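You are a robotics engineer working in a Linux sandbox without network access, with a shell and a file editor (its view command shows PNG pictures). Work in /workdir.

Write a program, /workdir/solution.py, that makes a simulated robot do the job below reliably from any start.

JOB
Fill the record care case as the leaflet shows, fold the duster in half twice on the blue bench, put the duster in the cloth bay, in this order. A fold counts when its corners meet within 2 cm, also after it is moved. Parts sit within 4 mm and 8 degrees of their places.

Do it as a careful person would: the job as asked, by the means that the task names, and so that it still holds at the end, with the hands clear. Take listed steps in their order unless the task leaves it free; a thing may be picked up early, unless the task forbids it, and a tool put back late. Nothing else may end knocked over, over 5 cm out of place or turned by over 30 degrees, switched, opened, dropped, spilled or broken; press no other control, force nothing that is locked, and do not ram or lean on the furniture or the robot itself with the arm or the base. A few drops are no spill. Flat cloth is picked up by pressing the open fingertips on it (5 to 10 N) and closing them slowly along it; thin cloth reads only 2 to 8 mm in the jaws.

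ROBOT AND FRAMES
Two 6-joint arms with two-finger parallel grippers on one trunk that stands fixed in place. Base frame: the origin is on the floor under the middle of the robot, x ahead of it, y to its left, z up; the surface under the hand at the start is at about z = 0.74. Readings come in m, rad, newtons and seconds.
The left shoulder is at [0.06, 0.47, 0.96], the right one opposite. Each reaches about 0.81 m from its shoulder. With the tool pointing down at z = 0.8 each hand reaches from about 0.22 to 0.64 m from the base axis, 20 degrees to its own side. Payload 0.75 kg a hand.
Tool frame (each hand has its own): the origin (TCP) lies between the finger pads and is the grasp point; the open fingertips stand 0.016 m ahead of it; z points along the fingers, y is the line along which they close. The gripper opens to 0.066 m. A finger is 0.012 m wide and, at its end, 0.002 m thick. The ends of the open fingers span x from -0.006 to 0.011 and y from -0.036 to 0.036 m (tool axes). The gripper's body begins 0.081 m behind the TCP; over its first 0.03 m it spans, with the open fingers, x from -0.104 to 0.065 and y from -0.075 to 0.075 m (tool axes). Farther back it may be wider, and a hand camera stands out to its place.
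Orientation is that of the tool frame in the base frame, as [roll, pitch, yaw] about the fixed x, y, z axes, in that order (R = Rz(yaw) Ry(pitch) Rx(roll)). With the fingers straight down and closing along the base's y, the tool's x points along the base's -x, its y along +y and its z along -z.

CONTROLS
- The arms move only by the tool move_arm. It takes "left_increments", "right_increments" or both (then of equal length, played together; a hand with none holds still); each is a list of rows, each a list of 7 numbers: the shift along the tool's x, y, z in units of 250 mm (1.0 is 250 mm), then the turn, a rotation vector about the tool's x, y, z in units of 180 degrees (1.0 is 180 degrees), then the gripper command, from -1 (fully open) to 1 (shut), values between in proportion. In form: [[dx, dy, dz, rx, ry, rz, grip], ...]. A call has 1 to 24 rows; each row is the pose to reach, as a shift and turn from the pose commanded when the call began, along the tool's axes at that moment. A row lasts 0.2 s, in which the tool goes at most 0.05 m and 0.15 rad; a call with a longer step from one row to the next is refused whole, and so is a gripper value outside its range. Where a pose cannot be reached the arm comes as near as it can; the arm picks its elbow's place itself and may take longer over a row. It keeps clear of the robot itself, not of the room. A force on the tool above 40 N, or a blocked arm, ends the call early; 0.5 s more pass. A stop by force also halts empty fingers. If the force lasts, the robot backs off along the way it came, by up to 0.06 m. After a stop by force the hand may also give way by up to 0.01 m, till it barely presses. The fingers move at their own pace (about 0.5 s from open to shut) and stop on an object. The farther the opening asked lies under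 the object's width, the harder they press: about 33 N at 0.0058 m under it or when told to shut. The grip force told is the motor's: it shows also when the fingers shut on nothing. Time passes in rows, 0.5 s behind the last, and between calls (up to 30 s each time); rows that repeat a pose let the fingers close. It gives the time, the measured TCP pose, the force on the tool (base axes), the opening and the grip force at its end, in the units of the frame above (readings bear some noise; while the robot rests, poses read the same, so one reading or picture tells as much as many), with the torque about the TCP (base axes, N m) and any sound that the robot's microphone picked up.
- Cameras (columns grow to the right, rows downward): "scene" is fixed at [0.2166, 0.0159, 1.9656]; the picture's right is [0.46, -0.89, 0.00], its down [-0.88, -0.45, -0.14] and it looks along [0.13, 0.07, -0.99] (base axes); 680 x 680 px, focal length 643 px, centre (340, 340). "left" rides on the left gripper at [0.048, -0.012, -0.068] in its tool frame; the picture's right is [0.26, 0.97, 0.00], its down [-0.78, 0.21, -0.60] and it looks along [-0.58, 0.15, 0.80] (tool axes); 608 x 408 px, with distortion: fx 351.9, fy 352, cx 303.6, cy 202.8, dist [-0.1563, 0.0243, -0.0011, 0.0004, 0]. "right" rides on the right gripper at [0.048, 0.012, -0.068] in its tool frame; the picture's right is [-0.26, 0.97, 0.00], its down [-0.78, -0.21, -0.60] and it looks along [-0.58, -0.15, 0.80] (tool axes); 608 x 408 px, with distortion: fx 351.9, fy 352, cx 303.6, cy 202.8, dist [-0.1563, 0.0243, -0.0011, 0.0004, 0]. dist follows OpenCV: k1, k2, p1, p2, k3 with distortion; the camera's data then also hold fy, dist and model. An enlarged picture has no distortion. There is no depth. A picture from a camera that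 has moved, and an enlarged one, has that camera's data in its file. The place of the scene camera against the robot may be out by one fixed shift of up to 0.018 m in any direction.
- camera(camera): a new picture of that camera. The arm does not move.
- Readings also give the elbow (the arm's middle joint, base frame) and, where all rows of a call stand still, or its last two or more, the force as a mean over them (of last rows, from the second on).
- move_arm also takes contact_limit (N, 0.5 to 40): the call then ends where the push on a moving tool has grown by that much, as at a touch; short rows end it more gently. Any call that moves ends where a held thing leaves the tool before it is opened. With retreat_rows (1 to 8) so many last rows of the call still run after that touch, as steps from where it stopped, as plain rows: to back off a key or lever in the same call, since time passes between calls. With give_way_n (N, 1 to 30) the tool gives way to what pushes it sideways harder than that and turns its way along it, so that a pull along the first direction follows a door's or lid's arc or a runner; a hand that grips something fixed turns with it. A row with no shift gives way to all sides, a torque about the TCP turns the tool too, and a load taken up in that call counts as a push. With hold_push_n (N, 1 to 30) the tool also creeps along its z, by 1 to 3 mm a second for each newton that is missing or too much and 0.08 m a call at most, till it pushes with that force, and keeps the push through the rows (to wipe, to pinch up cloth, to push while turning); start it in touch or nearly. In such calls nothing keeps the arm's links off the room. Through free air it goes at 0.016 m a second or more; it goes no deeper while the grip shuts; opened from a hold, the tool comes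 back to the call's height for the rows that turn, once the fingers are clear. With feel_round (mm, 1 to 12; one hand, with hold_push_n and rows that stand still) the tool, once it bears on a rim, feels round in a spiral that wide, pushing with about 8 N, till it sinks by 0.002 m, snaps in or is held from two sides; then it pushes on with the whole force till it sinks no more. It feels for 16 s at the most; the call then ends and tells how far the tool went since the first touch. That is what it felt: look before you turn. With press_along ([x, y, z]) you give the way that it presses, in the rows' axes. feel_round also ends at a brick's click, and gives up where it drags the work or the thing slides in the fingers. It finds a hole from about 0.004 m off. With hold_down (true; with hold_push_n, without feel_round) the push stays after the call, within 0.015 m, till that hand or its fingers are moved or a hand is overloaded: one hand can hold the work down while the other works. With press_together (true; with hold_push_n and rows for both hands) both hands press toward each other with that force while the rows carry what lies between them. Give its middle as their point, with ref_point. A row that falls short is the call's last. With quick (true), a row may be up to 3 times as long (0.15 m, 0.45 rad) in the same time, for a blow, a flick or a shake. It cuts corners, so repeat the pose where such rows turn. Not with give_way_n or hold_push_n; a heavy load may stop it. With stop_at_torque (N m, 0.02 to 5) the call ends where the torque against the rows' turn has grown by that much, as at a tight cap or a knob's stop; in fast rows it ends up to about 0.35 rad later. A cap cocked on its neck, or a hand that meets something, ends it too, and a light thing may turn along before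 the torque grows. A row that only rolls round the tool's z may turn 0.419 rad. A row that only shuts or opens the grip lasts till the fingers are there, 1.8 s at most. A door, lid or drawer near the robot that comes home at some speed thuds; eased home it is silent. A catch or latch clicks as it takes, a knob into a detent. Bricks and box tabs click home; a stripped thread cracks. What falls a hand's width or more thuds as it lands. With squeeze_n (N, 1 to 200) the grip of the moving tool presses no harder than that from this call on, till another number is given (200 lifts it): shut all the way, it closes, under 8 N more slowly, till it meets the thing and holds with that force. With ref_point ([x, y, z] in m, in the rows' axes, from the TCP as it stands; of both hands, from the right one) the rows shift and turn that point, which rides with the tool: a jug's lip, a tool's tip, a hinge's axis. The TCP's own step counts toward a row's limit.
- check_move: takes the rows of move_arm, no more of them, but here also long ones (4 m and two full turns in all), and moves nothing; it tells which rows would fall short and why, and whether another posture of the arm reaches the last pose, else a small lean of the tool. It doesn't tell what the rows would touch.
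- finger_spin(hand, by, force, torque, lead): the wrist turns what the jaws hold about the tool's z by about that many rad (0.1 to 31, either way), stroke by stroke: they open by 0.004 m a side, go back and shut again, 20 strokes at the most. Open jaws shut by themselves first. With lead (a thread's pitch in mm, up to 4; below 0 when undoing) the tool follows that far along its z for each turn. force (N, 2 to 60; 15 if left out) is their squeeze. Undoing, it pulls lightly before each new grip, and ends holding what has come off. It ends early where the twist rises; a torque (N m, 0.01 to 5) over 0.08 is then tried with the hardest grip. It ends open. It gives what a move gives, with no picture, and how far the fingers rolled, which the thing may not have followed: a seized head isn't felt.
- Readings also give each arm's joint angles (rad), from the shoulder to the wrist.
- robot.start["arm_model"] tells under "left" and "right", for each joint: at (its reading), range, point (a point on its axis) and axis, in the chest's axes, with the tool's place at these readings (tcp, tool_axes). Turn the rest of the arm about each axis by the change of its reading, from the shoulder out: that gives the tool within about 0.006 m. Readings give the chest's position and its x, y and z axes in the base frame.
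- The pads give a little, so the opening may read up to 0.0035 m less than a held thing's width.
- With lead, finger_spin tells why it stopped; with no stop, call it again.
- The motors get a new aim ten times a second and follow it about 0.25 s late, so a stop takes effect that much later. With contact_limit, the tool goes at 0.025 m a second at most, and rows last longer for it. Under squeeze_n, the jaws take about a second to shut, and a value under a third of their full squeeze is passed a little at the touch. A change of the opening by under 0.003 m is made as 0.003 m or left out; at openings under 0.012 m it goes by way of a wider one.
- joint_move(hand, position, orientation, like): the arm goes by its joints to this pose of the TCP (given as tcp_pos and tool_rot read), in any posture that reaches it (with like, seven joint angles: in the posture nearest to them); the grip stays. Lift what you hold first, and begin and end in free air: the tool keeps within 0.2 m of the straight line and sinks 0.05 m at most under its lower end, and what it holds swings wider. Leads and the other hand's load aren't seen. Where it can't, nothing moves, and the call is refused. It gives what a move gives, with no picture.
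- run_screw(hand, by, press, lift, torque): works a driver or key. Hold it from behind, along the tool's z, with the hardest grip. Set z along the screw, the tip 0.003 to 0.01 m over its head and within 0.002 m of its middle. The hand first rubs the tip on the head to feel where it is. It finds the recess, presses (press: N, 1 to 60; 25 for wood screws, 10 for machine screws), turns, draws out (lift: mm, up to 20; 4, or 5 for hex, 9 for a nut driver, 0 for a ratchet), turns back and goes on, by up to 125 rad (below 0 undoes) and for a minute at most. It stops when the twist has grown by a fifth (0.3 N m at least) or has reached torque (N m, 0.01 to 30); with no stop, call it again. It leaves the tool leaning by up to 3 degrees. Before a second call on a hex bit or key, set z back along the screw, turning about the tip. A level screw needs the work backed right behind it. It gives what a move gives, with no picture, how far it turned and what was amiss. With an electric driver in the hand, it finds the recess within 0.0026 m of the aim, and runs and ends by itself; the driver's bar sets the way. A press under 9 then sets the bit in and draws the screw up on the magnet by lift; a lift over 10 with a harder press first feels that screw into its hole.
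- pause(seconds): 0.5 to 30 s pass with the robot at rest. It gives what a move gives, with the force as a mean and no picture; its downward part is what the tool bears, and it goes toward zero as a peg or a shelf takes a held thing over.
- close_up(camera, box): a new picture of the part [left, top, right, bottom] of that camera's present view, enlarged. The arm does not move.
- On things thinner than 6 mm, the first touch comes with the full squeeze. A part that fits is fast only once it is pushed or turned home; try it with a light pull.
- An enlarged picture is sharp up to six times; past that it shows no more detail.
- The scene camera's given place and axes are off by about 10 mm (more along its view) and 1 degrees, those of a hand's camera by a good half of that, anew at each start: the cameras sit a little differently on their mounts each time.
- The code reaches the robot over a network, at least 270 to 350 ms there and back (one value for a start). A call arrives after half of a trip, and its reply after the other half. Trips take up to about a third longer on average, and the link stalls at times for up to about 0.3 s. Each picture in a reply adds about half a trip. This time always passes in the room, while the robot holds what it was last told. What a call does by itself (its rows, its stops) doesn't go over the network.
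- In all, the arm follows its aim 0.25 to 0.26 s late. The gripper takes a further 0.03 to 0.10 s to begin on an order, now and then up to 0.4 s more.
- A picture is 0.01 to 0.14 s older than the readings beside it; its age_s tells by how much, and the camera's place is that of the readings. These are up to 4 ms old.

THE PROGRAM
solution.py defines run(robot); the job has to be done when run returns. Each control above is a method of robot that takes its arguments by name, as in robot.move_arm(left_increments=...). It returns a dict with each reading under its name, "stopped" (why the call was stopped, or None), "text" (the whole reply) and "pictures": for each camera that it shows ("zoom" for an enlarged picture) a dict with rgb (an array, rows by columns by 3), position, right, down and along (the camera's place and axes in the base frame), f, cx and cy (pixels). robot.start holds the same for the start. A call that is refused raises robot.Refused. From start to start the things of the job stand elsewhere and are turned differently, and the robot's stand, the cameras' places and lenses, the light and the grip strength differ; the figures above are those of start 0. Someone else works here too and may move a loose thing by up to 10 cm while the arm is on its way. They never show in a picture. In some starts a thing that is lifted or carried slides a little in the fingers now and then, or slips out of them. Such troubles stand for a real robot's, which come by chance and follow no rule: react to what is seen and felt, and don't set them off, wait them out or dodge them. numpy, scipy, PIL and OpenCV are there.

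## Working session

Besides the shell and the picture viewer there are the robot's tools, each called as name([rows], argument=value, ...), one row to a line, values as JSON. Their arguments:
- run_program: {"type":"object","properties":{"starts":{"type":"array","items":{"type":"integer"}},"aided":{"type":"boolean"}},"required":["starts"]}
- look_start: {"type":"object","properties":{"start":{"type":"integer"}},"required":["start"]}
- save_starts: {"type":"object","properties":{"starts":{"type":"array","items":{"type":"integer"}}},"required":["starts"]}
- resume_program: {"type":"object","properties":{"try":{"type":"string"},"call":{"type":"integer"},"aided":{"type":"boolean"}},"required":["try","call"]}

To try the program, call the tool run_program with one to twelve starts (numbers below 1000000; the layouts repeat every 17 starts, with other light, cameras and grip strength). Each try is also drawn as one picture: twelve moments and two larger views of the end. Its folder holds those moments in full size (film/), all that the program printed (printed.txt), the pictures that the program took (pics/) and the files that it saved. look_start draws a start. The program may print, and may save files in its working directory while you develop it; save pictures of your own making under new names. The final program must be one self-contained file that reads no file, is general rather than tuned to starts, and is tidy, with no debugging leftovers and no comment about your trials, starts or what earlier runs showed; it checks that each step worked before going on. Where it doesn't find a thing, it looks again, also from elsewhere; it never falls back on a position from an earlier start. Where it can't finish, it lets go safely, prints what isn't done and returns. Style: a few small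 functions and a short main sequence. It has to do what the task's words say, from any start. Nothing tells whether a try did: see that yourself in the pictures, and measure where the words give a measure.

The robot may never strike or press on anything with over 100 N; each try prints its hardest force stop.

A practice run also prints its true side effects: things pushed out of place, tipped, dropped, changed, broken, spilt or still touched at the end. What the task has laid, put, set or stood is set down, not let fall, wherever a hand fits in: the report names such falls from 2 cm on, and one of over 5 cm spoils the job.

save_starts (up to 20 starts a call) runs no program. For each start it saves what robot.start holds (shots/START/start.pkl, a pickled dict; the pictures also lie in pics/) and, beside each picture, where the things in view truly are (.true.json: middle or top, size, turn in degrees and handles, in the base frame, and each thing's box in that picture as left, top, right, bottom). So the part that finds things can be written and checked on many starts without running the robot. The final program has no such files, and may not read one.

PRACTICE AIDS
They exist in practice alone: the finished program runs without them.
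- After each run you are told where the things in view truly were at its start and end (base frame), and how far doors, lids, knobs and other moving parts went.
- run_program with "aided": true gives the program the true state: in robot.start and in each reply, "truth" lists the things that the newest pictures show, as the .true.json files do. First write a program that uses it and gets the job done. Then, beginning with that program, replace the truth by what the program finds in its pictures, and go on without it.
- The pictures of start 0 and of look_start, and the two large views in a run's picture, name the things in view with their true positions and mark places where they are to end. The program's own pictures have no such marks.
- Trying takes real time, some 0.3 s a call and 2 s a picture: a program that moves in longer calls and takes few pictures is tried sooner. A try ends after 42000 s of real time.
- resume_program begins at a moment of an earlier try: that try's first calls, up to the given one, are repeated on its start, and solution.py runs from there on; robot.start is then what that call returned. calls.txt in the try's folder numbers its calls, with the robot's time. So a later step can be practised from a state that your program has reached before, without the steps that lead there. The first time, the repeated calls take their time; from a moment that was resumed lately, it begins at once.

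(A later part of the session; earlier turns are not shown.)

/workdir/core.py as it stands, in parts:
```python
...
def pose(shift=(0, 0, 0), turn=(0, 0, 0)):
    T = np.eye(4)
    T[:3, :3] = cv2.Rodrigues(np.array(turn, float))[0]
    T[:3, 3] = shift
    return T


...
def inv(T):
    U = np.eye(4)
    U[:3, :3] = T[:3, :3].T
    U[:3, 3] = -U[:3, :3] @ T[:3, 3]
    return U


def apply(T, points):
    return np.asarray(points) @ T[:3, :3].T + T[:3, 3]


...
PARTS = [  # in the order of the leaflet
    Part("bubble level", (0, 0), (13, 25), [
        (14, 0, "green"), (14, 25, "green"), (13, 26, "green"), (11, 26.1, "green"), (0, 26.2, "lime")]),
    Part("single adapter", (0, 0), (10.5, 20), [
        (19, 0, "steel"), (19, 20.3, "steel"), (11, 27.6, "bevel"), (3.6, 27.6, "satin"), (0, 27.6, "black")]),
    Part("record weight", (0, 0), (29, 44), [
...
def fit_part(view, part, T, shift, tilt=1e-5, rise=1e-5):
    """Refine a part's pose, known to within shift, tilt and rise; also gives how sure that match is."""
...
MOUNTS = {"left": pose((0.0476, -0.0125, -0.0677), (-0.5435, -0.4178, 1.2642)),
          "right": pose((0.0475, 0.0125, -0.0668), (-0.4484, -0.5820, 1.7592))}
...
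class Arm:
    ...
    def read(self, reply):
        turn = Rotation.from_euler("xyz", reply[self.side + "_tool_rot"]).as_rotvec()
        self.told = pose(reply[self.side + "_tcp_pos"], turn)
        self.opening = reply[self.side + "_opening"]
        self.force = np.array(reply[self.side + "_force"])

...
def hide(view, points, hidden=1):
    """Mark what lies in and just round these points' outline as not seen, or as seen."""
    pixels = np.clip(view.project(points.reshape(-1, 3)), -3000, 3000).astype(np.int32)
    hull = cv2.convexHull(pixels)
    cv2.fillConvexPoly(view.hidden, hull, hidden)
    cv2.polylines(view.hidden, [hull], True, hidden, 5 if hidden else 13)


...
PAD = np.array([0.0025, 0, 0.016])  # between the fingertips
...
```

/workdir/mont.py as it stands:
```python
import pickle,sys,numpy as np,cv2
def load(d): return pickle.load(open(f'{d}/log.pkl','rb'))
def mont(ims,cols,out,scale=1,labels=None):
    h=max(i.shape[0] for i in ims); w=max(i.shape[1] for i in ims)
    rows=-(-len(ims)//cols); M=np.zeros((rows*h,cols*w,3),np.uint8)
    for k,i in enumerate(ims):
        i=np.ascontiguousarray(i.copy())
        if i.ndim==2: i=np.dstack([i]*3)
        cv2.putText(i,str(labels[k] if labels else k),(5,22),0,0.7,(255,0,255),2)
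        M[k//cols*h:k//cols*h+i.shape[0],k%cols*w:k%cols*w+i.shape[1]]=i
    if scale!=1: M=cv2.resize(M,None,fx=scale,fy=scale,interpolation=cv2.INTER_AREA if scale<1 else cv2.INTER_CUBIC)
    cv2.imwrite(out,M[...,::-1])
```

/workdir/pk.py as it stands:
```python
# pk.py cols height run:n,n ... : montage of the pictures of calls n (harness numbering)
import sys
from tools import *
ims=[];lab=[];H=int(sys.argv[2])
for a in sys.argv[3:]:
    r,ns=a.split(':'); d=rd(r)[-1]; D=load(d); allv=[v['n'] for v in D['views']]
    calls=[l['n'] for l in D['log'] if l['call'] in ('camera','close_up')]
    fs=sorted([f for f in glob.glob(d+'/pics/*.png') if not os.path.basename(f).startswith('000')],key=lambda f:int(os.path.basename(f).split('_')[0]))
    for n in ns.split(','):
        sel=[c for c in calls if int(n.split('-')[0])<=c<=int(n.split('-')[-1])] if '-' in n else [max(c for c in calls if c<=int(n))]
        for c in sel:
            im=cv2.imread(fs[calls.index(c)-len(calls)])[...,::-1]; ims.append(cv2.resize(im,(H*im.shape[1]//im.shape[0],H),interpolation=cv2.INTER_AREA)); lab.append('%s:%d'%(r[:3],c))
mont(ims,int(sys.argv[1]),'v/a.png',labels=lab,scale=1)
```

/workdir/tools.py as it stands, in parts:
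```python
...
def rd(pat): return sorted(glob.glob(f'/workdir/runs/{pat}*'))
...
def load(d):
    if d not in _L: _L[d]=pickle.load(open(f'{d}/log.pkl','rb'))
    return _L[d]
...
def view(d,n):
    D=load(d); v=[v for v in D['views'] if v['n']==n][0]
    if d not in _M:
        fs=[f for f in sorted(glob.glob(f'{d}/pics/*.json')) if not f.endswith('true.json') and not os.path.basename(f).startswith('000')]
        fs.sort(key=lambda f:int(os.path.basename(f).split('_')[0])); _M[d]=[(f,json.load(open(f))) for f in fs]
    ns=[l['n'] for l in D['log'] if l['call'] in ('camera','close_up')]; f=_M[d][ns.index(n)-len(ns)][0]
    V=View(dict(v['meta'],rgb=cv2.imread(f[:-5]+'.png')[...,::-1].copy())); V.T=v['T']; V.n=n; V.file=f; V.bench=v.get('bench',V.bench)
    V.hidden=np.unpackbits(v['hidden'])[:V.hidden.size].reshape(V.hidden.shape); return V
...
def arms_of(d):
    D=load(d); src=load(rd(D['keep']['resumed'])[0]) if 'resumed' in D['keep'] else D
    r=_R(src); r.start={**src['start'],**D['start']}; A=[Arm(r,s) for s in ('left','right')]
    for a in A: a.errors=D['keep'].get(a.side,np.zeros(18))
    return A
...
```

View /workdir/v/a.png

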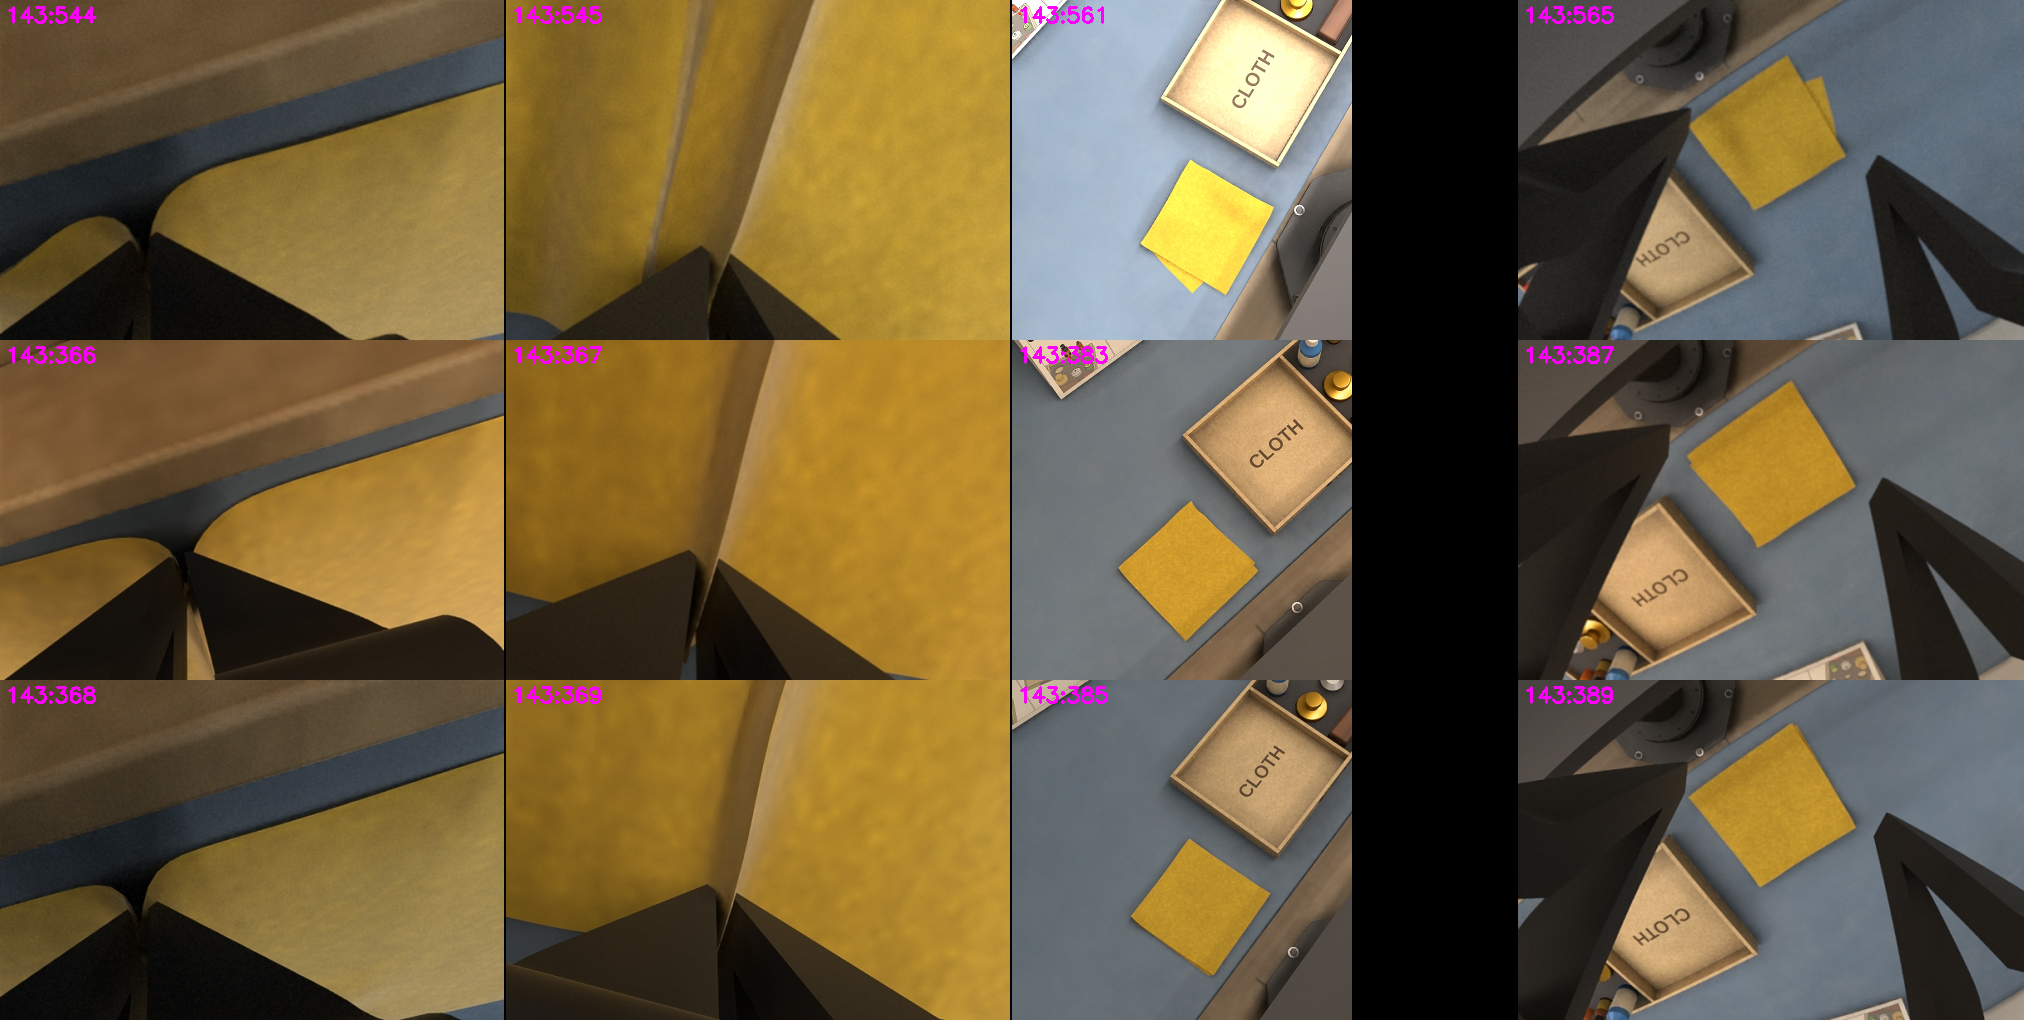

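```bash
cd /workdir && cat t43.py; for d in runs/143*; do sed -n '/PACKED/,$p' $d/notes.txt | grep -E "see |TRUE|pressed" | awk '/TRUE/{n++} n==2' | head -4 | sed -E "s/spans.*//; s/ d \[.*\]//; s/'roll.*//" | cut -d' ' -f3- | tr '\n' ' '; echo; done
```

```text
from tools import *
import re,sys
for d in sum([rd(p) for p in sys.argv[1:]],[]):
    if not os.path.exists(d+'/log.pkl'): continue
    t=open(d+'/notes.txt').read(); pr=re.findall(r"\[(\d+) \d+\] pressed \[\('r'.*'l'",t)
    if len(pr)<(1 if 'resumed' in load(d)['keep'] else 2): continue
    n=int(pr[-1] if 'resumed' in load(d)['keep'] else pr[1]); D=load(d); L,R=arms_of(d); case=D['keep']['case']
    after=re.search(r"\[%d \d+\] pressed.*?\[(\d+) \d+\] pinched \[\('r', ([\d.]+)\), \('l', ([\d.]+).*?TRUE released (\S+) d \[(.*?)\] top (\S+)"%n,t,re.S)
    if not after: continue
    rows=[]
    for l in D['log']:
        if n<=l['n']<int(after[1]) and l['call']=='move_arm':
            R.read(l['r']); L.read(l['r']); rows.append([np.r_[apply(inv(case),present_touch(a,1.57)[:3])*1000,a.opening*1000,a.force] for a in (R,L)])
    rows=np.array(rows); ks=[k for k in D['keep']['corners'] if k<n]; c=apply(inv(case),D['keep']['corners'][max(ks)])*1000 if ks else np.full((4,3),np.nan)
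    f=lambda v:' '.join('%d'%x for x in np.round(v))
    print(d[-11:],'max',max(map(int,after[5].split())),'R',after[2],'L',after[3],'inset R %.1f L %.1f'%(rows[0,0,1]-c[:,1].mean()+149.7,c[:,1].mean()-rows[0,1,1]),'Fz',f(rows[0,:,6]))
    print('   Rdx',f(rows[1:,0,0]-rows[0,0,0]),'| Rdy',f(rows[2::3,0,1]-rows[0,0,1]),'| Ldx',f(rows[1:,1,0]-rows[0,1,0]),'| Ldy',f(rows[2::3,1,1]-rows[0,1,1]))
TRUE released [[182,371,2],[-116,368,1],[-119,365,1],[181,370,1]] top 0.751 see l [[-115,220],[184,223],[183,371],[-119,370]]  see r [[-116,228],[183,228],[183,372],[-119,372]]  pressed [('r', '[1,1,2]',  
TRUE released [[179,376,2],[-118,368,2],[-118,370,1],[180,374,1]] top 0.744 see l [[-115,222],[182,228],[179,376],[-118,369]]  see r [[-114,223],[183,228],[181,377],[-117,372]]  pressed [('r', '[0,1,2]',  
TRUE released [[182,369,2],[-115,368,1],[-118,365,1],[182,367,1]] top 0.75 see l [[-116,219],[182,220],[183,367],[-118,370]]  see r [[-115,225],[183,225],[184,368],[-116,372]]  pressed [('r', '[0,1,2]',  
TRUE released [[180,373,2],[-118,366,1],[-120,364,1],[179,371,1]] top 0.751 see l [[-116,218],[184,224],[181,372],[-120,368]]  see r [[-116,224],[184,230],[181,373],[-120,370]]  pressed [('r', '[1,2,2]',  
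TRUE released [[185,372,2],[-113,370,1],[-116,368,1],[183,371,1]] top 0.751 see l [[-113,223],[187,224],[187,372],[-116,372]]  see r [[-113,229],[186,228],[186,372],[-116,374]]  pressed [('r', '[0,1,1]',  
TRUE released [[177,573,2],[-121,566,1],[-123,563,1],[176,570,1]] top 0.753 see l [[-117,421],[182,423],[181,572],[-122,569]]  see r [[-118,428],[182,428],[179,571],[-122,569]]  pressed [('r', '[1,0,1]',  
TRUE released [[186,368,2],[-112,371,2],[-112,373,1],[187,366,1]] top 0.745 see l [[-114,225],[184,220],[188,368],[-112,373]]  see r [[-114,227],[183,220],[187,367],[-113,375]]  pressed [('r', '[1,0,2]',  
TRUE released [[179,374,2],[-119,367,2],[-119,366,1],[179,372,1]] top 0.748 see l [[-115,220],[185,226],[181,374],[-119,370]]  see r [[-116,222],[183,231],[180,375],[-120,371]]  pressed [('r', '[1,1,3]',  
TRUE released [[181,378,2],[-118,369,1],[-116,371,1],[181,373,1]] top 0.751 see l [[-114,224],[187,227],[182,377],[-118,371]]  see r [[-114,223],[185,232],[180,377],[-118,372]]  pressed [('r', '[1,0,2]',  
TRUE released [[179,376,2],[-119,369,1],[-120,368,1],[178,374,1]] top 0.75 see l [[-115,223],[185,226],[183,375],[-119,373]]  see r [[-116,229],[183,230],[182,376],[-119,374]]  pressed [('r', '[1,0,3]',  
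TRUE released [[181,375,2],[-117,367,2],[-118,368,1],[181,373,1]] top 0.751 see l [[-113,220],[187,226],[184,375],[-117,369]]  see r [[-114,227],[184,232],[181,376],[-119,372]]  pressed [('r', '[1,-1,3]',  
TRUE released [[180,371,2],[-118,369,2],[-119,369,1],[180,368,1]] top 0.751 see l [[-116,223],[184,222],[183,370],[-117,372]]  see r [[-117,229],[182,229],[183,371],[-118,374]]  pressed [('r', '[2,0,3]',  
```

```bash
cd /workdir && for s in 107 115; do echo == $s; grep -B7 -A3 RETRY runs/143_start$s/notes.txt | cut -c1-190 | sed -E 's/  +/ /g'; done; echo == 109; grep -A70 "PLAN ssp" runs/143_start109/notes.txt | grep -vE "lower|move" | cut -c1-190 | sed -E 's/  +/ /g' | head -40
```

```text
== 107
[103 251] move [ 0.3 -0.5 0.3] z 81.9 F [ 3.1 1.9 -1.8]
[106 258] SURVEY [('bl', [-0.0, -0.0]), ('sa', [-0.0, 0.0])] case [ 386.5 -132.5] -0.1
[106 258] PLAN rw insert right cost 0.72 tilt 6.9 at [ 528.2 -172.7] to [ 386.4 -181.5 746. ] q [ 36. 28. 106. 8. 39. -25.]
[109 266] see_part [ 0.3 0.4 -0.5] m 1.23 TRUE-ERR [1.1, -0.0, -0.7]
[110 268] lower [-0.3 0.3 1.9] z 66.9 F [-6.9 -3.9 -2.1]
[111 271] lower [1.2 0.4 0.3] z 46.3 F [ 8.7 4.7 -1.4]
[112 273] jaws 0 0.0
[112 273] RETRY rw Retry('the jaws missed the record weight') open 0.0 ['take']
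[114 277] jaws 34.0 34.0
[115 279] move [ 0.7 0. -0.2] z 80.9 F [ 1.8 0. -1.2]
[119 287] SURVEY [('bl', [-0.0, -0.0]), ('sa', [-0.0, 0.0])] case [ 386.5 -132.5] -0.1
== 115
[140 339] SEATED ssp True m 1.09 [-0.6 -0.1 -0.2] perch 1.02 [-0.7 4.2 10.1] 10.7
[144 348] SURVEY [('bl', [-0.0, 0.0]), ('sa', [-0.0, 0.0]), ('rw', [-0.0, -0.0]), ('ssp', [0.0, 0.0])] case [ 389.2 -185.2] 0.2
[144 348] PLAN rb set_down left cost 1.98 tilt 37.8 at [553.9 -9.2] to [ 389. -101.2 746. ] q [-49. 59. 58. -41. 47. 75.]
[147 358] see_part [ 0.2 -1.2 0.7] m 1.60 TRUE-ERR [1.3, 0.5, 0.5]
[148 360] lower [ 1.7 -0.2 0.9] z 51.8 F [ 9.7 -6.1 -2.3]
[149 364] lower [-1.4 -0.2 -0.2] z 27.2 F [12.5 -8. -3.1]
[150 366] jaws 0 31.5
[152 370] RETRY rb Retry('the record brush has slipped in the fingers') open 0.0315 ['set_down', 'g', 'see_held']
[154 375] lower [ 0.5 -0.8 1.2] z 73.0 F [ 0. 0.4 -2.3]
[155 377] lower [-0.3 0.6 -1.3] z 62.6 F [-2.2 0.2 -2.8]
[156 380] lower [ 0.4 0.9 -0.2] z 55.6 F [ 2.7 -1.2 -2.4]
== 109
[122 313] PLAN ssp insert right cost 1.03 tilt 24.1 at [ 685.1 -446.7] to [ 333.2 -534.4 746. ] q [ -23. 20. 131. 31. 46. -143.]
[124 320] RETRY ssp Retry('the spare stylus pod is not where it was') open 0.0475 ['take', 'g', 'see_part']
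[126 323] jaws 35.4 35.7
[130 332] SURVEY [('bl', [0.0, -0.0]), ('sa', [0.0, -0.0]), ('rw', [0.0, -0.0])] case [ 402.6 -381.9] -1.3
[130 332] PLAN ssp insert right cost 1.16 tilt 27.5 at [ 682.9 -501.9] to [ 333.2 -534.4 746. ] q [ -25. 21. 130. 34. 48. -146.]
[132 340] see_part [-0. 1.1 0.5] m 1.27 TRUE-ERR [0.5, 0.5, 0.4]
[136 352] jaws 0 29.3
[139 359] held [-0.3 -0.7 1.1] tilt 0.7 m 1.47 open 0.0293 TRUE-ERR [-0.2, -0.5, 0.6] prior [0.2, -0.7, -0.6]
[139 359] case [ 0.3 -0.4 0.9] tilt 0.2 share 0.69
[143 371] SINK False
[145 373] held [-0. -0.2 0.2] tilt 0.7 m 1.51 open 0.0293 TRUE-ERR [-0.5, -0.6, 0.6] prior [-0.4, -0.6, 0.4]
[145 373] case [ 0. -0.2 0. ] tilt 0.2 share 0.77
[149 385] SINK False
[151 387] held [-0.3 -0.2 0.3] tilt 0.4 m 1.49 open 0.0293 TRUE-ERR [-0.6, -0.6, 1.3] prior [-0.5, -0.6, 1.0]
[151 387] case [ 0.2 0.2 -0.1] tilt 0.2 share 0.77
[153 394] SINK False
[155 396] held [ 0.1 -0.7 0.9] tilt 0.7 m 1.29 open 0.0293 TRUE-ERR [-0.4, 0.0, 0.7] prior [0.1, -0.1, -0.2]
[155 396] case [-0.1 0.1 -0.3] tilt 0.2 share 0.71
[162 415] SINK False
[164 418] held [ 0.3 -0.1 -4.1] tilt 0.9 m 1.31 open 0.0293 TRUE-ERR [0.1, -0.2, 0.6] prior [-0.0, -0.0, 4.6]
[164 418] case [-0.2 -0.7 0.2] tilt 0.2 share 0.69
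[168 429] SINK False
[170 432] held [-0. -1.5 0.3] tilt 0.6 m 1.24 open 0.0293 TRUE-ERR [-1.2, -0.6, 1.8] prior [0.3, -0.7, 1.5]
[170 432] case [ 0.2 -0.2 -0.1] tilt 0.2 share 0.71
[176 449] SINK False
[178 452] held [ 0.3 -2.1 -0. ] tilt 0.5 m 0.94 open 0.0293 TRUE-ERR [-1.7, -0.2, -0.4] prior [0.4, 0.1, -0.4]
[178 452] case [ 0.5 -0.1 0. ] tilt 0.2 share 0.75
[182 463] SINK False
[184 465] held [-0.6 0.3 0.9] tilt 0.6 m 0.99 open 0.0293 TRUE-ERR [-1.6, -0.6, -1.0] prior [-1.9, -1.0, -1.9]
[184 465] case [-0. 0.4 -0.2] tilt 0.2 share 0.75
--
[202 512] PLAN ssp insert right cost 0.41 tilt 0.0 at [ 576.8 -480.4] to [ 333.8 -535.4 746. ] q [ -8. 15. 135. -1. 31. 79.]
[204 518] see_part [-0.1 0.8 0.8] m 1.56 TRUE-ERR [0.7, -0.1, 0.7]
[207 526] jaws 0 29.3
[210 533] held [-0.2 -0.6 1.3] tilt 0.8 m 1.47 open 0.0293 TRUE-ERR [0.9, 1.0, 0.6] prior [0.5, 1.1, -0.7]
[210 533] case [0. 0. 0.] tilt 0.0 share 0.93
[214 545] SINK True
[216 548] jaws 35.4 35.0
[218 550] case [0. 0. 0.] tilt 0.0 share 0.93
[218 550] SEATED ssp True m 1.60 [ 0.2 -0.1 1. ] perch 1.64 [0.3 0.1 1.9] 0.5
```

```bash
cd /workdir && sed -n '/^\[139 /,/^\[202 /p' runs/143_start109/notes.txt | grep -E "lower|SINK|RETRY" | cut -c1-90 | sed -E 's/  +/ /g; s/ [0-9]+\] lower//' | head -44 | tr '\n' ';'; echo; grep -A12 "^\[160 " runs/143_start115/notes.txt | cut -c1-150; cat ov.py; python3 pk.py 3 408 143_start115:152 143_start109:139,164,178,210
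```

```text
[140 [-0.2 -0.6 -0.7] z 53.6 F [ 1.8 -1.2 -3.4];[141 [0. 0.6 0.5] z 54.8 F [-0.6 1. -2.5];[142 [ 1.6 -1.4 0.5] z 54.8 F [ 0.2 -1.5 -2.1];[143 [ 1.9 -0.9 5.8] z 50.6 F [-2.4 -0.7 13.3];[143 371] SINK False;[146 [-0.9 0.8 -0.6] z 53.5 F [-1.1 1.3 -2.4];[147 [ 1.6 -1.2 0.3] z 54.4 F [ 4.7 -2.2 -2.2];[148 [-2.6 1.1 -0.8] z 53.3 F [-4.4 1.8 -2.7];[149 [ 1. -0.4 3.7] z 48.3 F [-1.7 0.6 1.7];[149 385] SINK False;[152 [-0. -0.2 0. ] z 53.7 F [-2.5 1.3 -1.4];[153 [0.8 1.5 3.9] z 48.1 F [-2. 2.7 8.3];[153 394] SINK False;[156 [-0.3 1. -0.1] z 52.4 F [ 1.6 1.1 -2.8];[157 [ 0.8 -0.5 1.3] z 53.9 F [-1.9 1.4 -1.4];[158 [ 0.2 -0.3 -1.1] z 51.4 F [-1.3 1. -2.8];[159 [0.4 0.9 0.8] z 43.9 F [-0.3 2.4 -2.3];[160 [0.7 0.7 4.1] z 42.3 F [-2.7 1.3 7.5];[161 [ 1.7 -0.3 4.2] z 42.4 F [-1.7 3.2 3.9];[162 [0.9 1. 4. ] z 42.2 F [-5.3 3.3 5.7];[162 415] SINK False;[165 [ 1.7 -1.1 1.1] z 57.8 F [ 1.5 -0.1 -2.5];[166 [-1. 0.1 0.1] z 56.9 F [-0.5 0.1 -2. ];[167 [ 0.7 -0.7 -0.3] z 56.5 F [ 2.4 -0.9 -2.8];[168 [0.5 2.2 3.4] z 50.7 F [-0.8 2.1 5.6];[168 429] SINK False;[171 [-1.1 0.9 0.1] z 56.5 F [ 2.1 -1.5 -1.4];[172 [-0. 0. 0.4] z 56.8 F [ 0.5 -1.4 -2.2];[173 [0.3 0.2 2.8] z 49.7 F [ 1.6 -2.9 7.9];[174 [1. 2.9 5.4] z 44.9 F [-1.3 -0.9 16.8];[175 [1.7 0.6 5.4] z 44.8 F [-3.9 0.5 14.3];[176 [0.5 1.5 5.4] z 44.8 F [-2.1 -0.1 12.2];[176 449] SINK False;[179 [ 0.4 0.6 -0.5] z 55.9 F [ 2.2 -1.4 -2. ];[180 [ 0.3 -1.2 0.4] z 56.8 F [ 1.4 -0.1 -2.1];[181 [ 0.1 -0.2 0. ] z 56.5 F [ 2. 0.5 -2.3];[182 [1. 0.2 8.3] z 55.3 F [-4.3 -2.6 21.4];[182 463] SINK False;[185 [-1.3 1.6 0.3] z 55.7 F [-2.5 1.9 -0.3];[186 [ 2.6 -2. 1.2] z 56.6 F [ 1.1 -2.5 0.7];[187 [-0.7 1.2 0. ] z 55.4 F [-2.8 1.2 0.2];[188 [ 1.2 -0.8 4.2] z 50.1 F [-3.7 1.1 4. ];[188 478] SINK False;[189 480] RETRY ssp Retry('the spare stylus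 pod does not go in') open 0.0296 ['insert'];
# ov.py RUN n,n,n [cols] : views with the fits made in them
from tools import *
import sys
P={p.name:p for p in PARTS}; ims=[]; lab=[]
for arg in sys.argv[1:]:
    pat,ns=arg.split(':'); d=rd(pat)[0]; D=load(d)
    for n in eval(ns+','):
        n=min(v['n'] for v in D['views'] if v['n']>=n); V=view(d,n); im=overlay(V,lambda e:(np.zeros((1,3)),np.ones((1,3))),np.eye(4))
        for m,name,T in D['keep'].get('fits',[]):
            if m==n: im=overlay(V,case_edges if name=='case' else P[name].edges,T,im,(0,255,0) if name!='case' else (255,0,255),r=14)
        ims.append(im[::-1,::-1] if im.shape[0]==408 else cv2.resize(im,(408,408),interpolation=cv2.INTER_AREA)); lab.append(n)
mont(ims,3 if len(ims)>4 else 2,'v/a.png',labels=lab,scale=0.8 if len(ims)>4 else 1)
```

View /workdir/v/a.png

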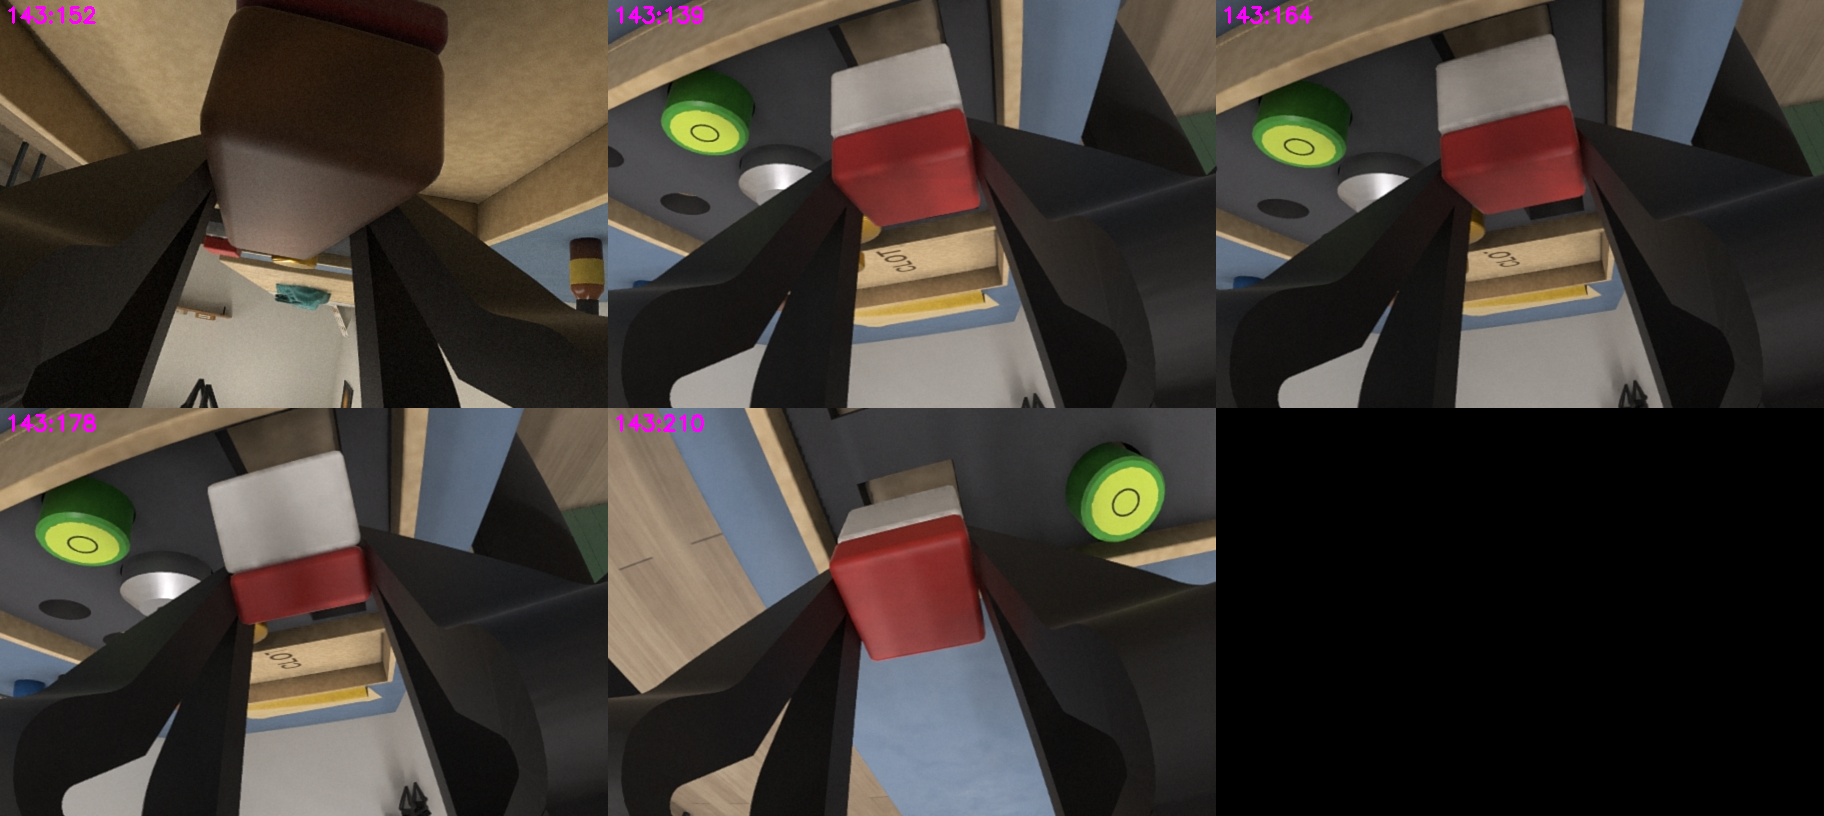

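```bash
cd /workdir && grep -n "PLAN rb" runs/142_start102/notes.txt | cut -c1-150 | sed -E 's/  +/ /g'; awk '/PLAN rb insert/{n++} n>=1 && n<=3' runs/142_start102/notes.txt | cut -c1-170 | sed -E 's/  +/ /g; s/SURVEY.*\(/SURVEY /' | head -70
```

```text
111:[171 422] PLAN rb set_down left cost 2.07 tilt 30.9 at [543.4 35.6] to [391.6 -61.5 746. ] q [-50. 56. 60. -32. 44. 66.]
123:[188 467] PLAN rb set_down left cost 2.04 tilt 37.8 at [550.5 -13.4] to [391.6 -61.5 746. ] q [-49. 55. 66. -44. 40. 78.]
135:[206 518] PLAN rb insert right cost 0.42 tilt 0.0 at [389.9 -55.6] to [ 328.6 -216.7 746. ] q [ 40. 25. 116. 3. 41. -54.]
161:[238 604] PLAN rb insert right cost 1.14 tilt 11.6 at [ 327.9 -222.8] to [ 328.7 -216.7 746. ] q [ 40. 25. 116. 3. 41. -54.]
220:[297 758] PLAN rb insert right cost 0.96 tilt 1.5 at [ 329.1 -222.1] to [ 329. -216.4 746. ] q [ 40. 25. 116. 3. 41. -54.]
260:[341 869] PLAN rb insert right cost 0.96 tilt 12.9 at [ 328.1 -225.5] to [ 329.1 -216.4 746. ] q [ 40. 25. 116. 3. 41. -54.]
340:[417 1063] PLAN rb insert right cost 0.79 tilt 14.8 at [ 326.1 -219.3] to [ 329.5 -216.1 746. ] q [ 40. 25. 115. 3. 41. -54.]
350:[436 1114] PLAN rb set_down right cost 1.27 tilt 22.8 at [ 333.1 -218.1] to [ 392. -428.7 740. ] q [ 4. 23. 123. 4. 36. -0.]
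356:[452 1156] PLAN rb insert right cost 0.97 tilt 16.0 at [ 331.3 -226.8] to [ 333.4 -216.1 746. ] q [ 38. 25. 117. 3. 40. -56.]
[206 518] PLAN rb insert right cost 0.42 tilt 0.0 at [389.9 -55.6] to [ 328.6 -216.7 746. ] q [ 40. 25. 116. 3. 41. -54.]
[209 528] see_part [ 1.2 5.9 -2.9] m 1.38 TRUE-ERR [6.2, 0.0, -4.1]
[210 531] lower [-0.9 0.1 0.5] z 55.5 F [ 0.3 0.7 -1.2]
[211 534] lower [-0.3 -1.2 -0.5] z 34.5 F [-6.1 -7.2 -2.6]
[212 536] jaws 0 28.8
[214 541] held [ 0.4 -0.9 -0.3] tilt 1.5 m 1.14 open 0.0288 TRUE-ERR [5.2, -0.3, -2.1] prior [6.0, 0.4, -1.8]
[214 541] case [0. 0. 0.] tilt 0.0 share 0.91
[215 544] lower [-0.3 -0.1 -0.8] z 50.3 F [ 0.1 0.6 -1.6]
[216 547] lower [0.4 0.9 1.8] z 43.4 F [-2.3 -1.7 -1.1]
[217 550] lower [1.4 1.5 4.8] z 39.8 F [-0.2 -0.4 5.1]
[218 552] lower [-0.6 1.4 4.7] z 39.7 F [-3.6 -2.4 5. ]
[219 555] lower [-0.7 -1.6 4.8] z 39.8 F [-5.1 -4.8 5.9]
[219 555] SINK False
[220 558] move [1. 0.9 1.9] z 61.0 F [-2.8 -1.8 -0.7]
[221 558] held [ 0.1 -1.8 0.4] tilt 7.6 m 0.96 open 0.0288 TRUE-ERR [5.6, -0.4, -3.1] prior [5.4, -0.3, -3.4]
[221 558] case [0. 0. 0.] tilt 0.0 share 0.91
[222 561] lower [-0.1 -0.6 -0.1] z 50.9 F [-0.2 0.3 -2.4]
[223 564] lower [0.1 0.2 1.3] z 42.8 F [0.7 1.4 0.8]
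[224 567] lower [0.2 0.6 3.2] z 39.6 F [-4.6 -4. 0.8]
[224 567] SINK True
[226 570] jaws 38.0 37.8
[227 572] move [1.5 1.4 2.6] z 77.6 F [ 4.5 3.6 -0.1]
[228 572] case [-0.1 0.1 0.2] tilt 0.1 share 0.97
[228 572] SEATED rb False m 1.17 [0.3 0.4 0. ] perch 1.41 [0.4 2.4 3.5] 6.7
[238 604] INSPECT rb [ 327.1 -219.9 770. ] (12.0, 105.0) m 1.43 was [ 325.6 -217.9 777.3] (22.0, 110.0) true [ 328.7 -219.7 768. ]
[238 604] SURVEY 'rb', [-6.1, 0.9])] case [ 393.3 -145.4] 1.1
[238 604] PLAN rb insert right cost 1.14 tilt 11.6 at [ 327.9 -222.8] to [ 328.7 -216.7 746. ] q [ 40. 25. 116. 3. 41. -54.]
[241 615] see_part [ 1.8 1.8 -1.2] m 1.18 TRUE-ERR [1.8, -0.6, 0.7]
[242 618] lower [-0.4 -1.5 -1.4] z 70.3 F [-2.3 -2.5 -3.2]
[243 622] lower [ 0.2 1.1 -0.1] z 43.3 F [ 0.5 1.2 -1.3]
[244 624] jaws 0 29.2
[246 627] held [ 0.2 2.5 -3.4] tilt 2.8 m 1.05 open 0.0292 TRUE-ERR [4.3, -0.9, -1.3] prior [2.5, -0.3, 2.1]
[246 627] case [0. 0. 0.] tilt 0.0 share 0.90
[247 631] lower [ 0.1 0.5 -0.7] z 53.8 F [-1. -0.6 -2.5]
[248 633] lower [-0.5 -0.2 -0.2] z 54.3 F [-0.1 -0.7 -1.7]
[249 636] lower [-0.9 0.2 1.5] z 46.5 F [ 0.2 0.9 -0.3]
[250 639] lower [0.2 1.1 6.2] z 43.7 F [-4.4 -2.1 7.7]
[251 642] lower [0.6 0.2 5.9] z 43.4 F [-0.4 -0.8 9.1]
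[252 645] lower [ 0.5 -0.1 6.2] z 43.7 F [-3. -0.5 8.4]
[252 645] SINK False
[253 647] move [ 0.3 -0.2 1.6] z 64.2 F [ 3.9 3.2 -0.8]
[254 647] held [ 0. -1.8 -0.2] tilt 7.1 m 0.96 open 0.0288 TRUE-ERR [4.1, -0.1, -3.3] prior [4.1, -0.0, -3.0]
[254 647] case [0. 0. 0.] tilt 0.0 share 0.90
[255 650] lower [ 0.1 -0.9 0.2] z 55.2 F [-0.2 0.4 -1.8]
[256 653] lower [-0.1 0.1 0. ] z 55.1 F [ 0.3 0.3 -0.6]
[257 656] lower [0.7 1.1 0.9] z 46.4 F [2.6 2.2 2.5]
[258 659] lower [0.5 1.9 5.6] z 43.7 F [-5.7 -2.6 4.4]
[259 662] lower [1.4 2.2 5.4] z 43.4 F [-1.4 -0.6 2.8]
[260 664] lower [1.3 0.5 5.3] z 43.3 F [-2.3 -2.2 10. ]
[260 664] SINK False
[261 667] move [1.2 0.9 1.9] z 65.0 F [ 1.4 0.9 -0.7]
[262 667] held [ 0.3 -1.2 0.4] tilt 7.7 m 1.07 open 0.029 TRUE-ERR [6.2, -0.7, -2.9] prior [5.4, -0.5, -3.1]
[262 667] case [0. 0. 0.] tilt 0.0 share 0.90
[263 670] lower [ 0.7 -1.2 -1.5] z 53.1 F [ 1.7 -0.3 -4.5]
[264 673] lower [-0.4 0.4 -0.1] z 54.5 F [ 1.8 0. -2.8]
[265 676] lower [0.7 1.9 2.9] z 48.0 F [-0.6 -0.6 -0.7]
[266 679] lower [0.7 2.2 5.7] z 43.3 F [-2.9 -2.4 7. ]
[267 682] lower [1.3 2.8 5.6] z 43.2 F [-5.4 -2.7 4. ]
[268 684] lower [0.5 0.2 5.6] z 43.2 F [-4.5 -4.4 5.1]
[268 684] SINK False
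[269 687] move [-0.5 0.4 2.8] z 65.3 F [-3.3 -0.4 -1.6]
[270 687] held [-0.2 -1.6 0.8] tilt 7.8 m 0.92 open 0.0288 TRUE-ERR [6.8, -0.8, -3.1] prior [6.3, -0.9, -3.7]
[270 687] case [0. 0. 0.] tilt 0.0 share 0.90
[271 690] lower [ 0.4 -0.4 -0.5] z 52.7 F [ 0.3 0. -2.5]
[272 693] lower [ 0.3 -0. 0.7] z 54.0 F [ 1.4 0. -0.7]
[273 696] lower [0.8 1.7 2.9] z 46.7 F [4. 1.8 0.5]
[274 699] lower [1. 2.6 5. ] z 42.8 F [ 1. -0.4 5.7]
[275 702] lower [1.6 2.5 5.5] z 43.3 F [ 0.4 -0.8 1.3]
[276 704] lower [0.8 1.6 4.9] z 42.7 F [-2. -3.6 5.8]
[276 704] SINK False
```

```bash
cd /workdir && for d in runs/143*; do awk '/PLAN/{f=0} /PLAN rb insert/{f=1} f' $d/notes.txt | grep -E "PLAN|see_part|held|SINK|SEATED" | sed -E 's/  +/ /g; s/ open.*TRUE-ERR/ E/; s/prior.*//; s/ at .*//; s/^\[([0-9]+) [0-9]+\]/\1/; s/TRUE-ERR/E/; s/held \[[^]]*\]/held/; s/SEATED rb (\w+).*/seat \1/; s/PLAN rb insert right cost//' | tr '\n' ';' | cut -c1-420; echo; done; ls runs/142_start102/pics | wc -l; python3 ov.py 142_start102:209,214,221,246
```

```text
189  0.42 tilt 0.0;192 see_part [-0.4 0.2 0.7] m 1.60 E [0.7, 0.4, 0.5];197 held tilt 0.4 m 1.43 E [0.0, 0.2, 0.4] ;202 SINK True;206 seat True;

280  0.44 tilt 0.0;283 see_part [-0.3 -0.2 0.2] m 1.60 E [0.2, -0.4, 0.0];289 held tilt 0.8 m 1.47 E [0.1, 0.6, 1.2] ;291 SINK False;293 held tilt 2.5 m 1.32 E [-0.4, 0.1, 1.3] ;298 SINK True;302 seat True;

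212  0.42 tilt 0.0;215 see_part [ 0.8 0.3 -0.3] m 1.33 E [0.9, -0.7, -0.5];221 held tilt 0.8 m 1.35 E [0.5, -0.3, 1.2] ;223 SINK False;225 held tilt 1.3 m 1.37 E [0.6, -0.3, 0.2] ;232 SINK True;236 seat True;

198  0.46 tilt 0.0;201 see_part [-0.6 0.4 0.8] m 1.56 E [0.5, -0.4, 0.6];206 held tilt 1.1 m 1.41 E [0.1, 0.4, 1.3] ;211 SINK True;215 seat True;

155  1.59 tilt 24.1;158 see_part [0.1 0.8 0.9] m 1.82 E [0.6, -0.9, 0.7];165 held tilt 0.2 m 1.09 E [0.7, -0.5, 0.6] ;170 SINK True;174 seat True;

221  0.78 tilt 0.0;223 see_part [-0.9 0.6 0.1] m 1.58 E [-0.0, -0.1, -0.1];228 held tilt 2.5 m 1.37 E [-1.0, 0.1, 2.5] ;234 SINK True;238 seat True;

165  0.44 tilt 0.0;168 see_part [ 0.4 0. -0.1] m 1.51 E [0.9, 0.3, -0.3];174 held tilt 0.9 m 1.35 E [-0.1, 0.4, 0.5] ;178 SINK False;180 held tilt 2.7 m 1.44 E [-0.2, 0.3, 0.7] ;186 SINK False;188 held tilt 6.2 m 1.17 E [0.0, 0.3, 1.1] ;192 SINK True;196 seat True;

174  0.43 tilt 0.0;177 see_part [-0.1 0.1 0.2] m 1.55 E [-0.0, -0.1, 0.0];182 held tilt 1.7 m 1.25 E [0.4, 0.7, -0.1] ;187 SINK True;191 seat True;

182  0.44 tilt 0.0;185 see_part [0.1 1.5 0.1] m 1.16 E [0.6, -1.3, -0.1];191 held tilt 0.7 m 1.39 E [0.5, -0.5, 0.4] ;196 SINK True;200 seat True;

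151  0.43 tilt 0.0;154 see_part [0.4 1. 0.5] m 1.68 E [0.4, 0.3, 0.3];159 held tilt 0.9 m 1.37 E [0.4, 0.0, 0.9] ;162 SINK True;166 seat True;

155  0.43 tilt 0.0;158 see_part [-1.1 1.1 0.4] m 1.66 E [0.7, 0.3, 0.3];163 held tilt 0.9 m 1.36 E [0.2, 0.9, 0.3] ;169 SINK True;173 seat True;

166  0.42 tilt 0.0;169 see_part [-0.2 0.7 0.2] m 1.68 E [0.9, 0.4, 0.0];174 held tilt 0.4 m 1.49 E [0.8, -0.1, -0.1] ;179 SINK True;183 seat True;

196
```

View /workdir/v/a.png

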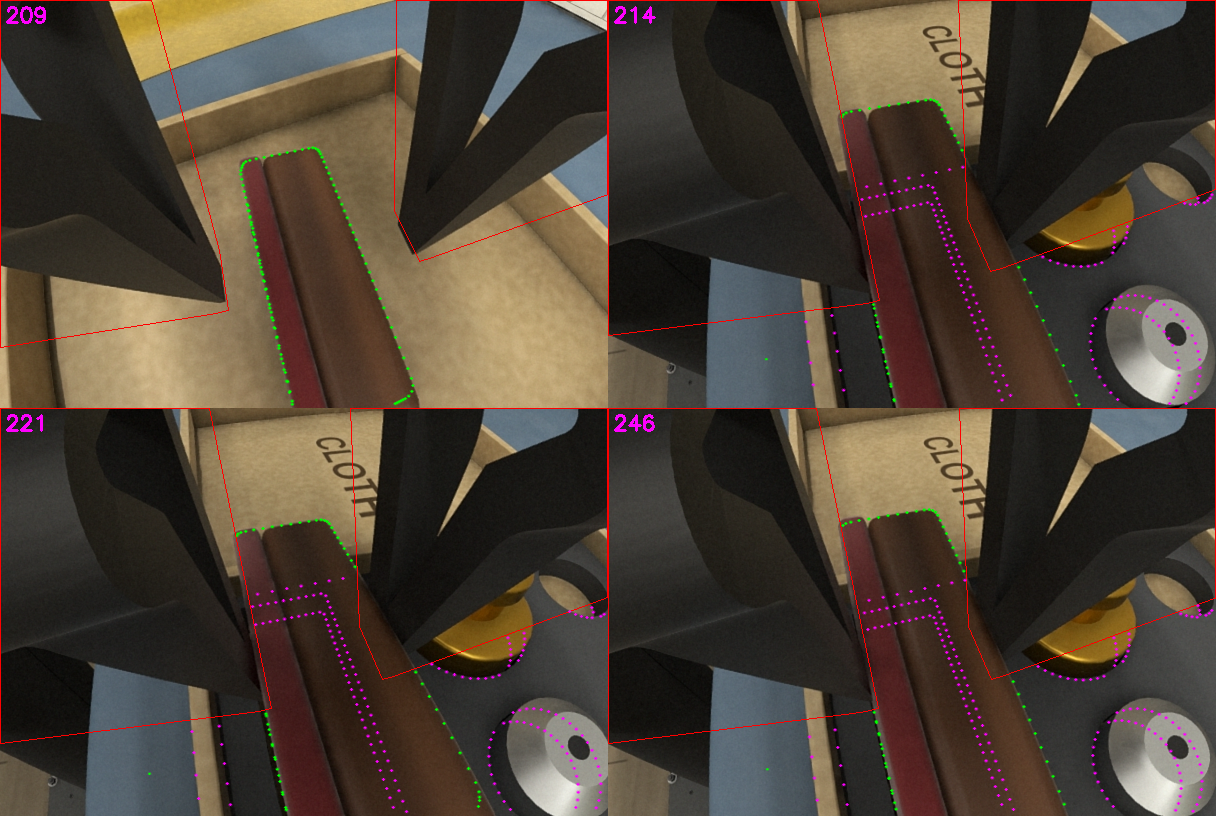

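```bash
cd /workdir && cat ed.py && cat > t46.py <<'E'
# offline: would pivot hypotheses win in the held views?
from tools import *
import sys
P={p.name:p for p in PARTS}
for d in sum([rd(p) for p in sys.argv[1:]],[]):
    D=load(d); A=dict(zip(('left','right'),arms_of(d))); t=open(d+'/notes.txt').read(); out=[]
    for n,name,T in D['keep']['fits']:
        if name=='case' or ('[%d '%n) not in t or not any(l.startswith('[%d '%n) and ' held ' in l for l in t.split('\n')): continue
        part=P[name]; V=view(d,n); a=A[[l for l in D['log'] if l['n']==n][0]['kw']['camera']]; a.told=V.told@inv(MOUNTS[a.side]); held=inv(a.T)@T
        pts=apply(held,part.mesh).reshape(-1,3); hide(V,apply(a.T,pts[np.abs(pts[:,1])<part.width/2+0.002]),0)
        tilt=0.06 if part.long else 0.015
        s=fit_part(V,part,T,0.002,tilt,rise=0.001)
        c=PAD-(0,0,0.004)
        pv=[(fit_part(V,part,a.T@pose(c,(0,k,0))@pose(-c)@held,0.002,0.06,rise=0.002),k) for k in (-0.5,-0.3,-0.15,0.15,0.3,0.5)]
        (U,m),k=max(pv,key=lambda f:f[0][1])
        if m>s[1]+0.08: out.append('%d %s %.2f->%.2f tilt %.0f>%.0f'%(n,name[-5:],s[1],m,np.degrees(np.arccos(s[0][2,2])),np.degrees(np.arccos(U[2,2]))))
    print(d[-8:],'; '.join(out))
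E
time python3 t46.py 143
```

```text
def sub(f,a,b):
    f='src/'+f if f[0].isdigit() else f
    s=open(f).read(); assert s.count(a)==1,(f,a,s.count(a)); open(f,'w').write(s.replace(a,b))
def between(f,a,b,new):
    f='src/'+f if f[0].isdigit() else f
    s=open(f).read(); i=s.index(a); j=s.index(b,i) if b else len(s); open(f,'w').write(s[:i]+new+s[j:])
start104 
start105 214 s pod 1.02->1.22 tilt 1>4
start106 160 eight 0.99->1.07 tilt 2>3; 181 s pod 0.98->1.09 tilt 0>4
start107 150 s pod 1.03->1.15 tilt 1>3
start108 
start109 155 s pod 1.30->1.43 tilt 1>7; 170 s pod 1.11->1.55 tilt 1>12; 178 s pod 0.88->1.62 tilt 1>30; 184 s pod 0.94->1.65 tilt 1>30
start110 
start111 143 s pod 0.98->1.13 tilt 1>3
start112 148 s pod 1.26->1.34 tilt 1>3; 154 s pod 1.12->1.32 tilt 1>3
start113 123 s pod 1.41->1.51 tilt 0>2
start114 
start115 
real	0m17.124s
user	0m16.230s
sys	0m0.370s
```

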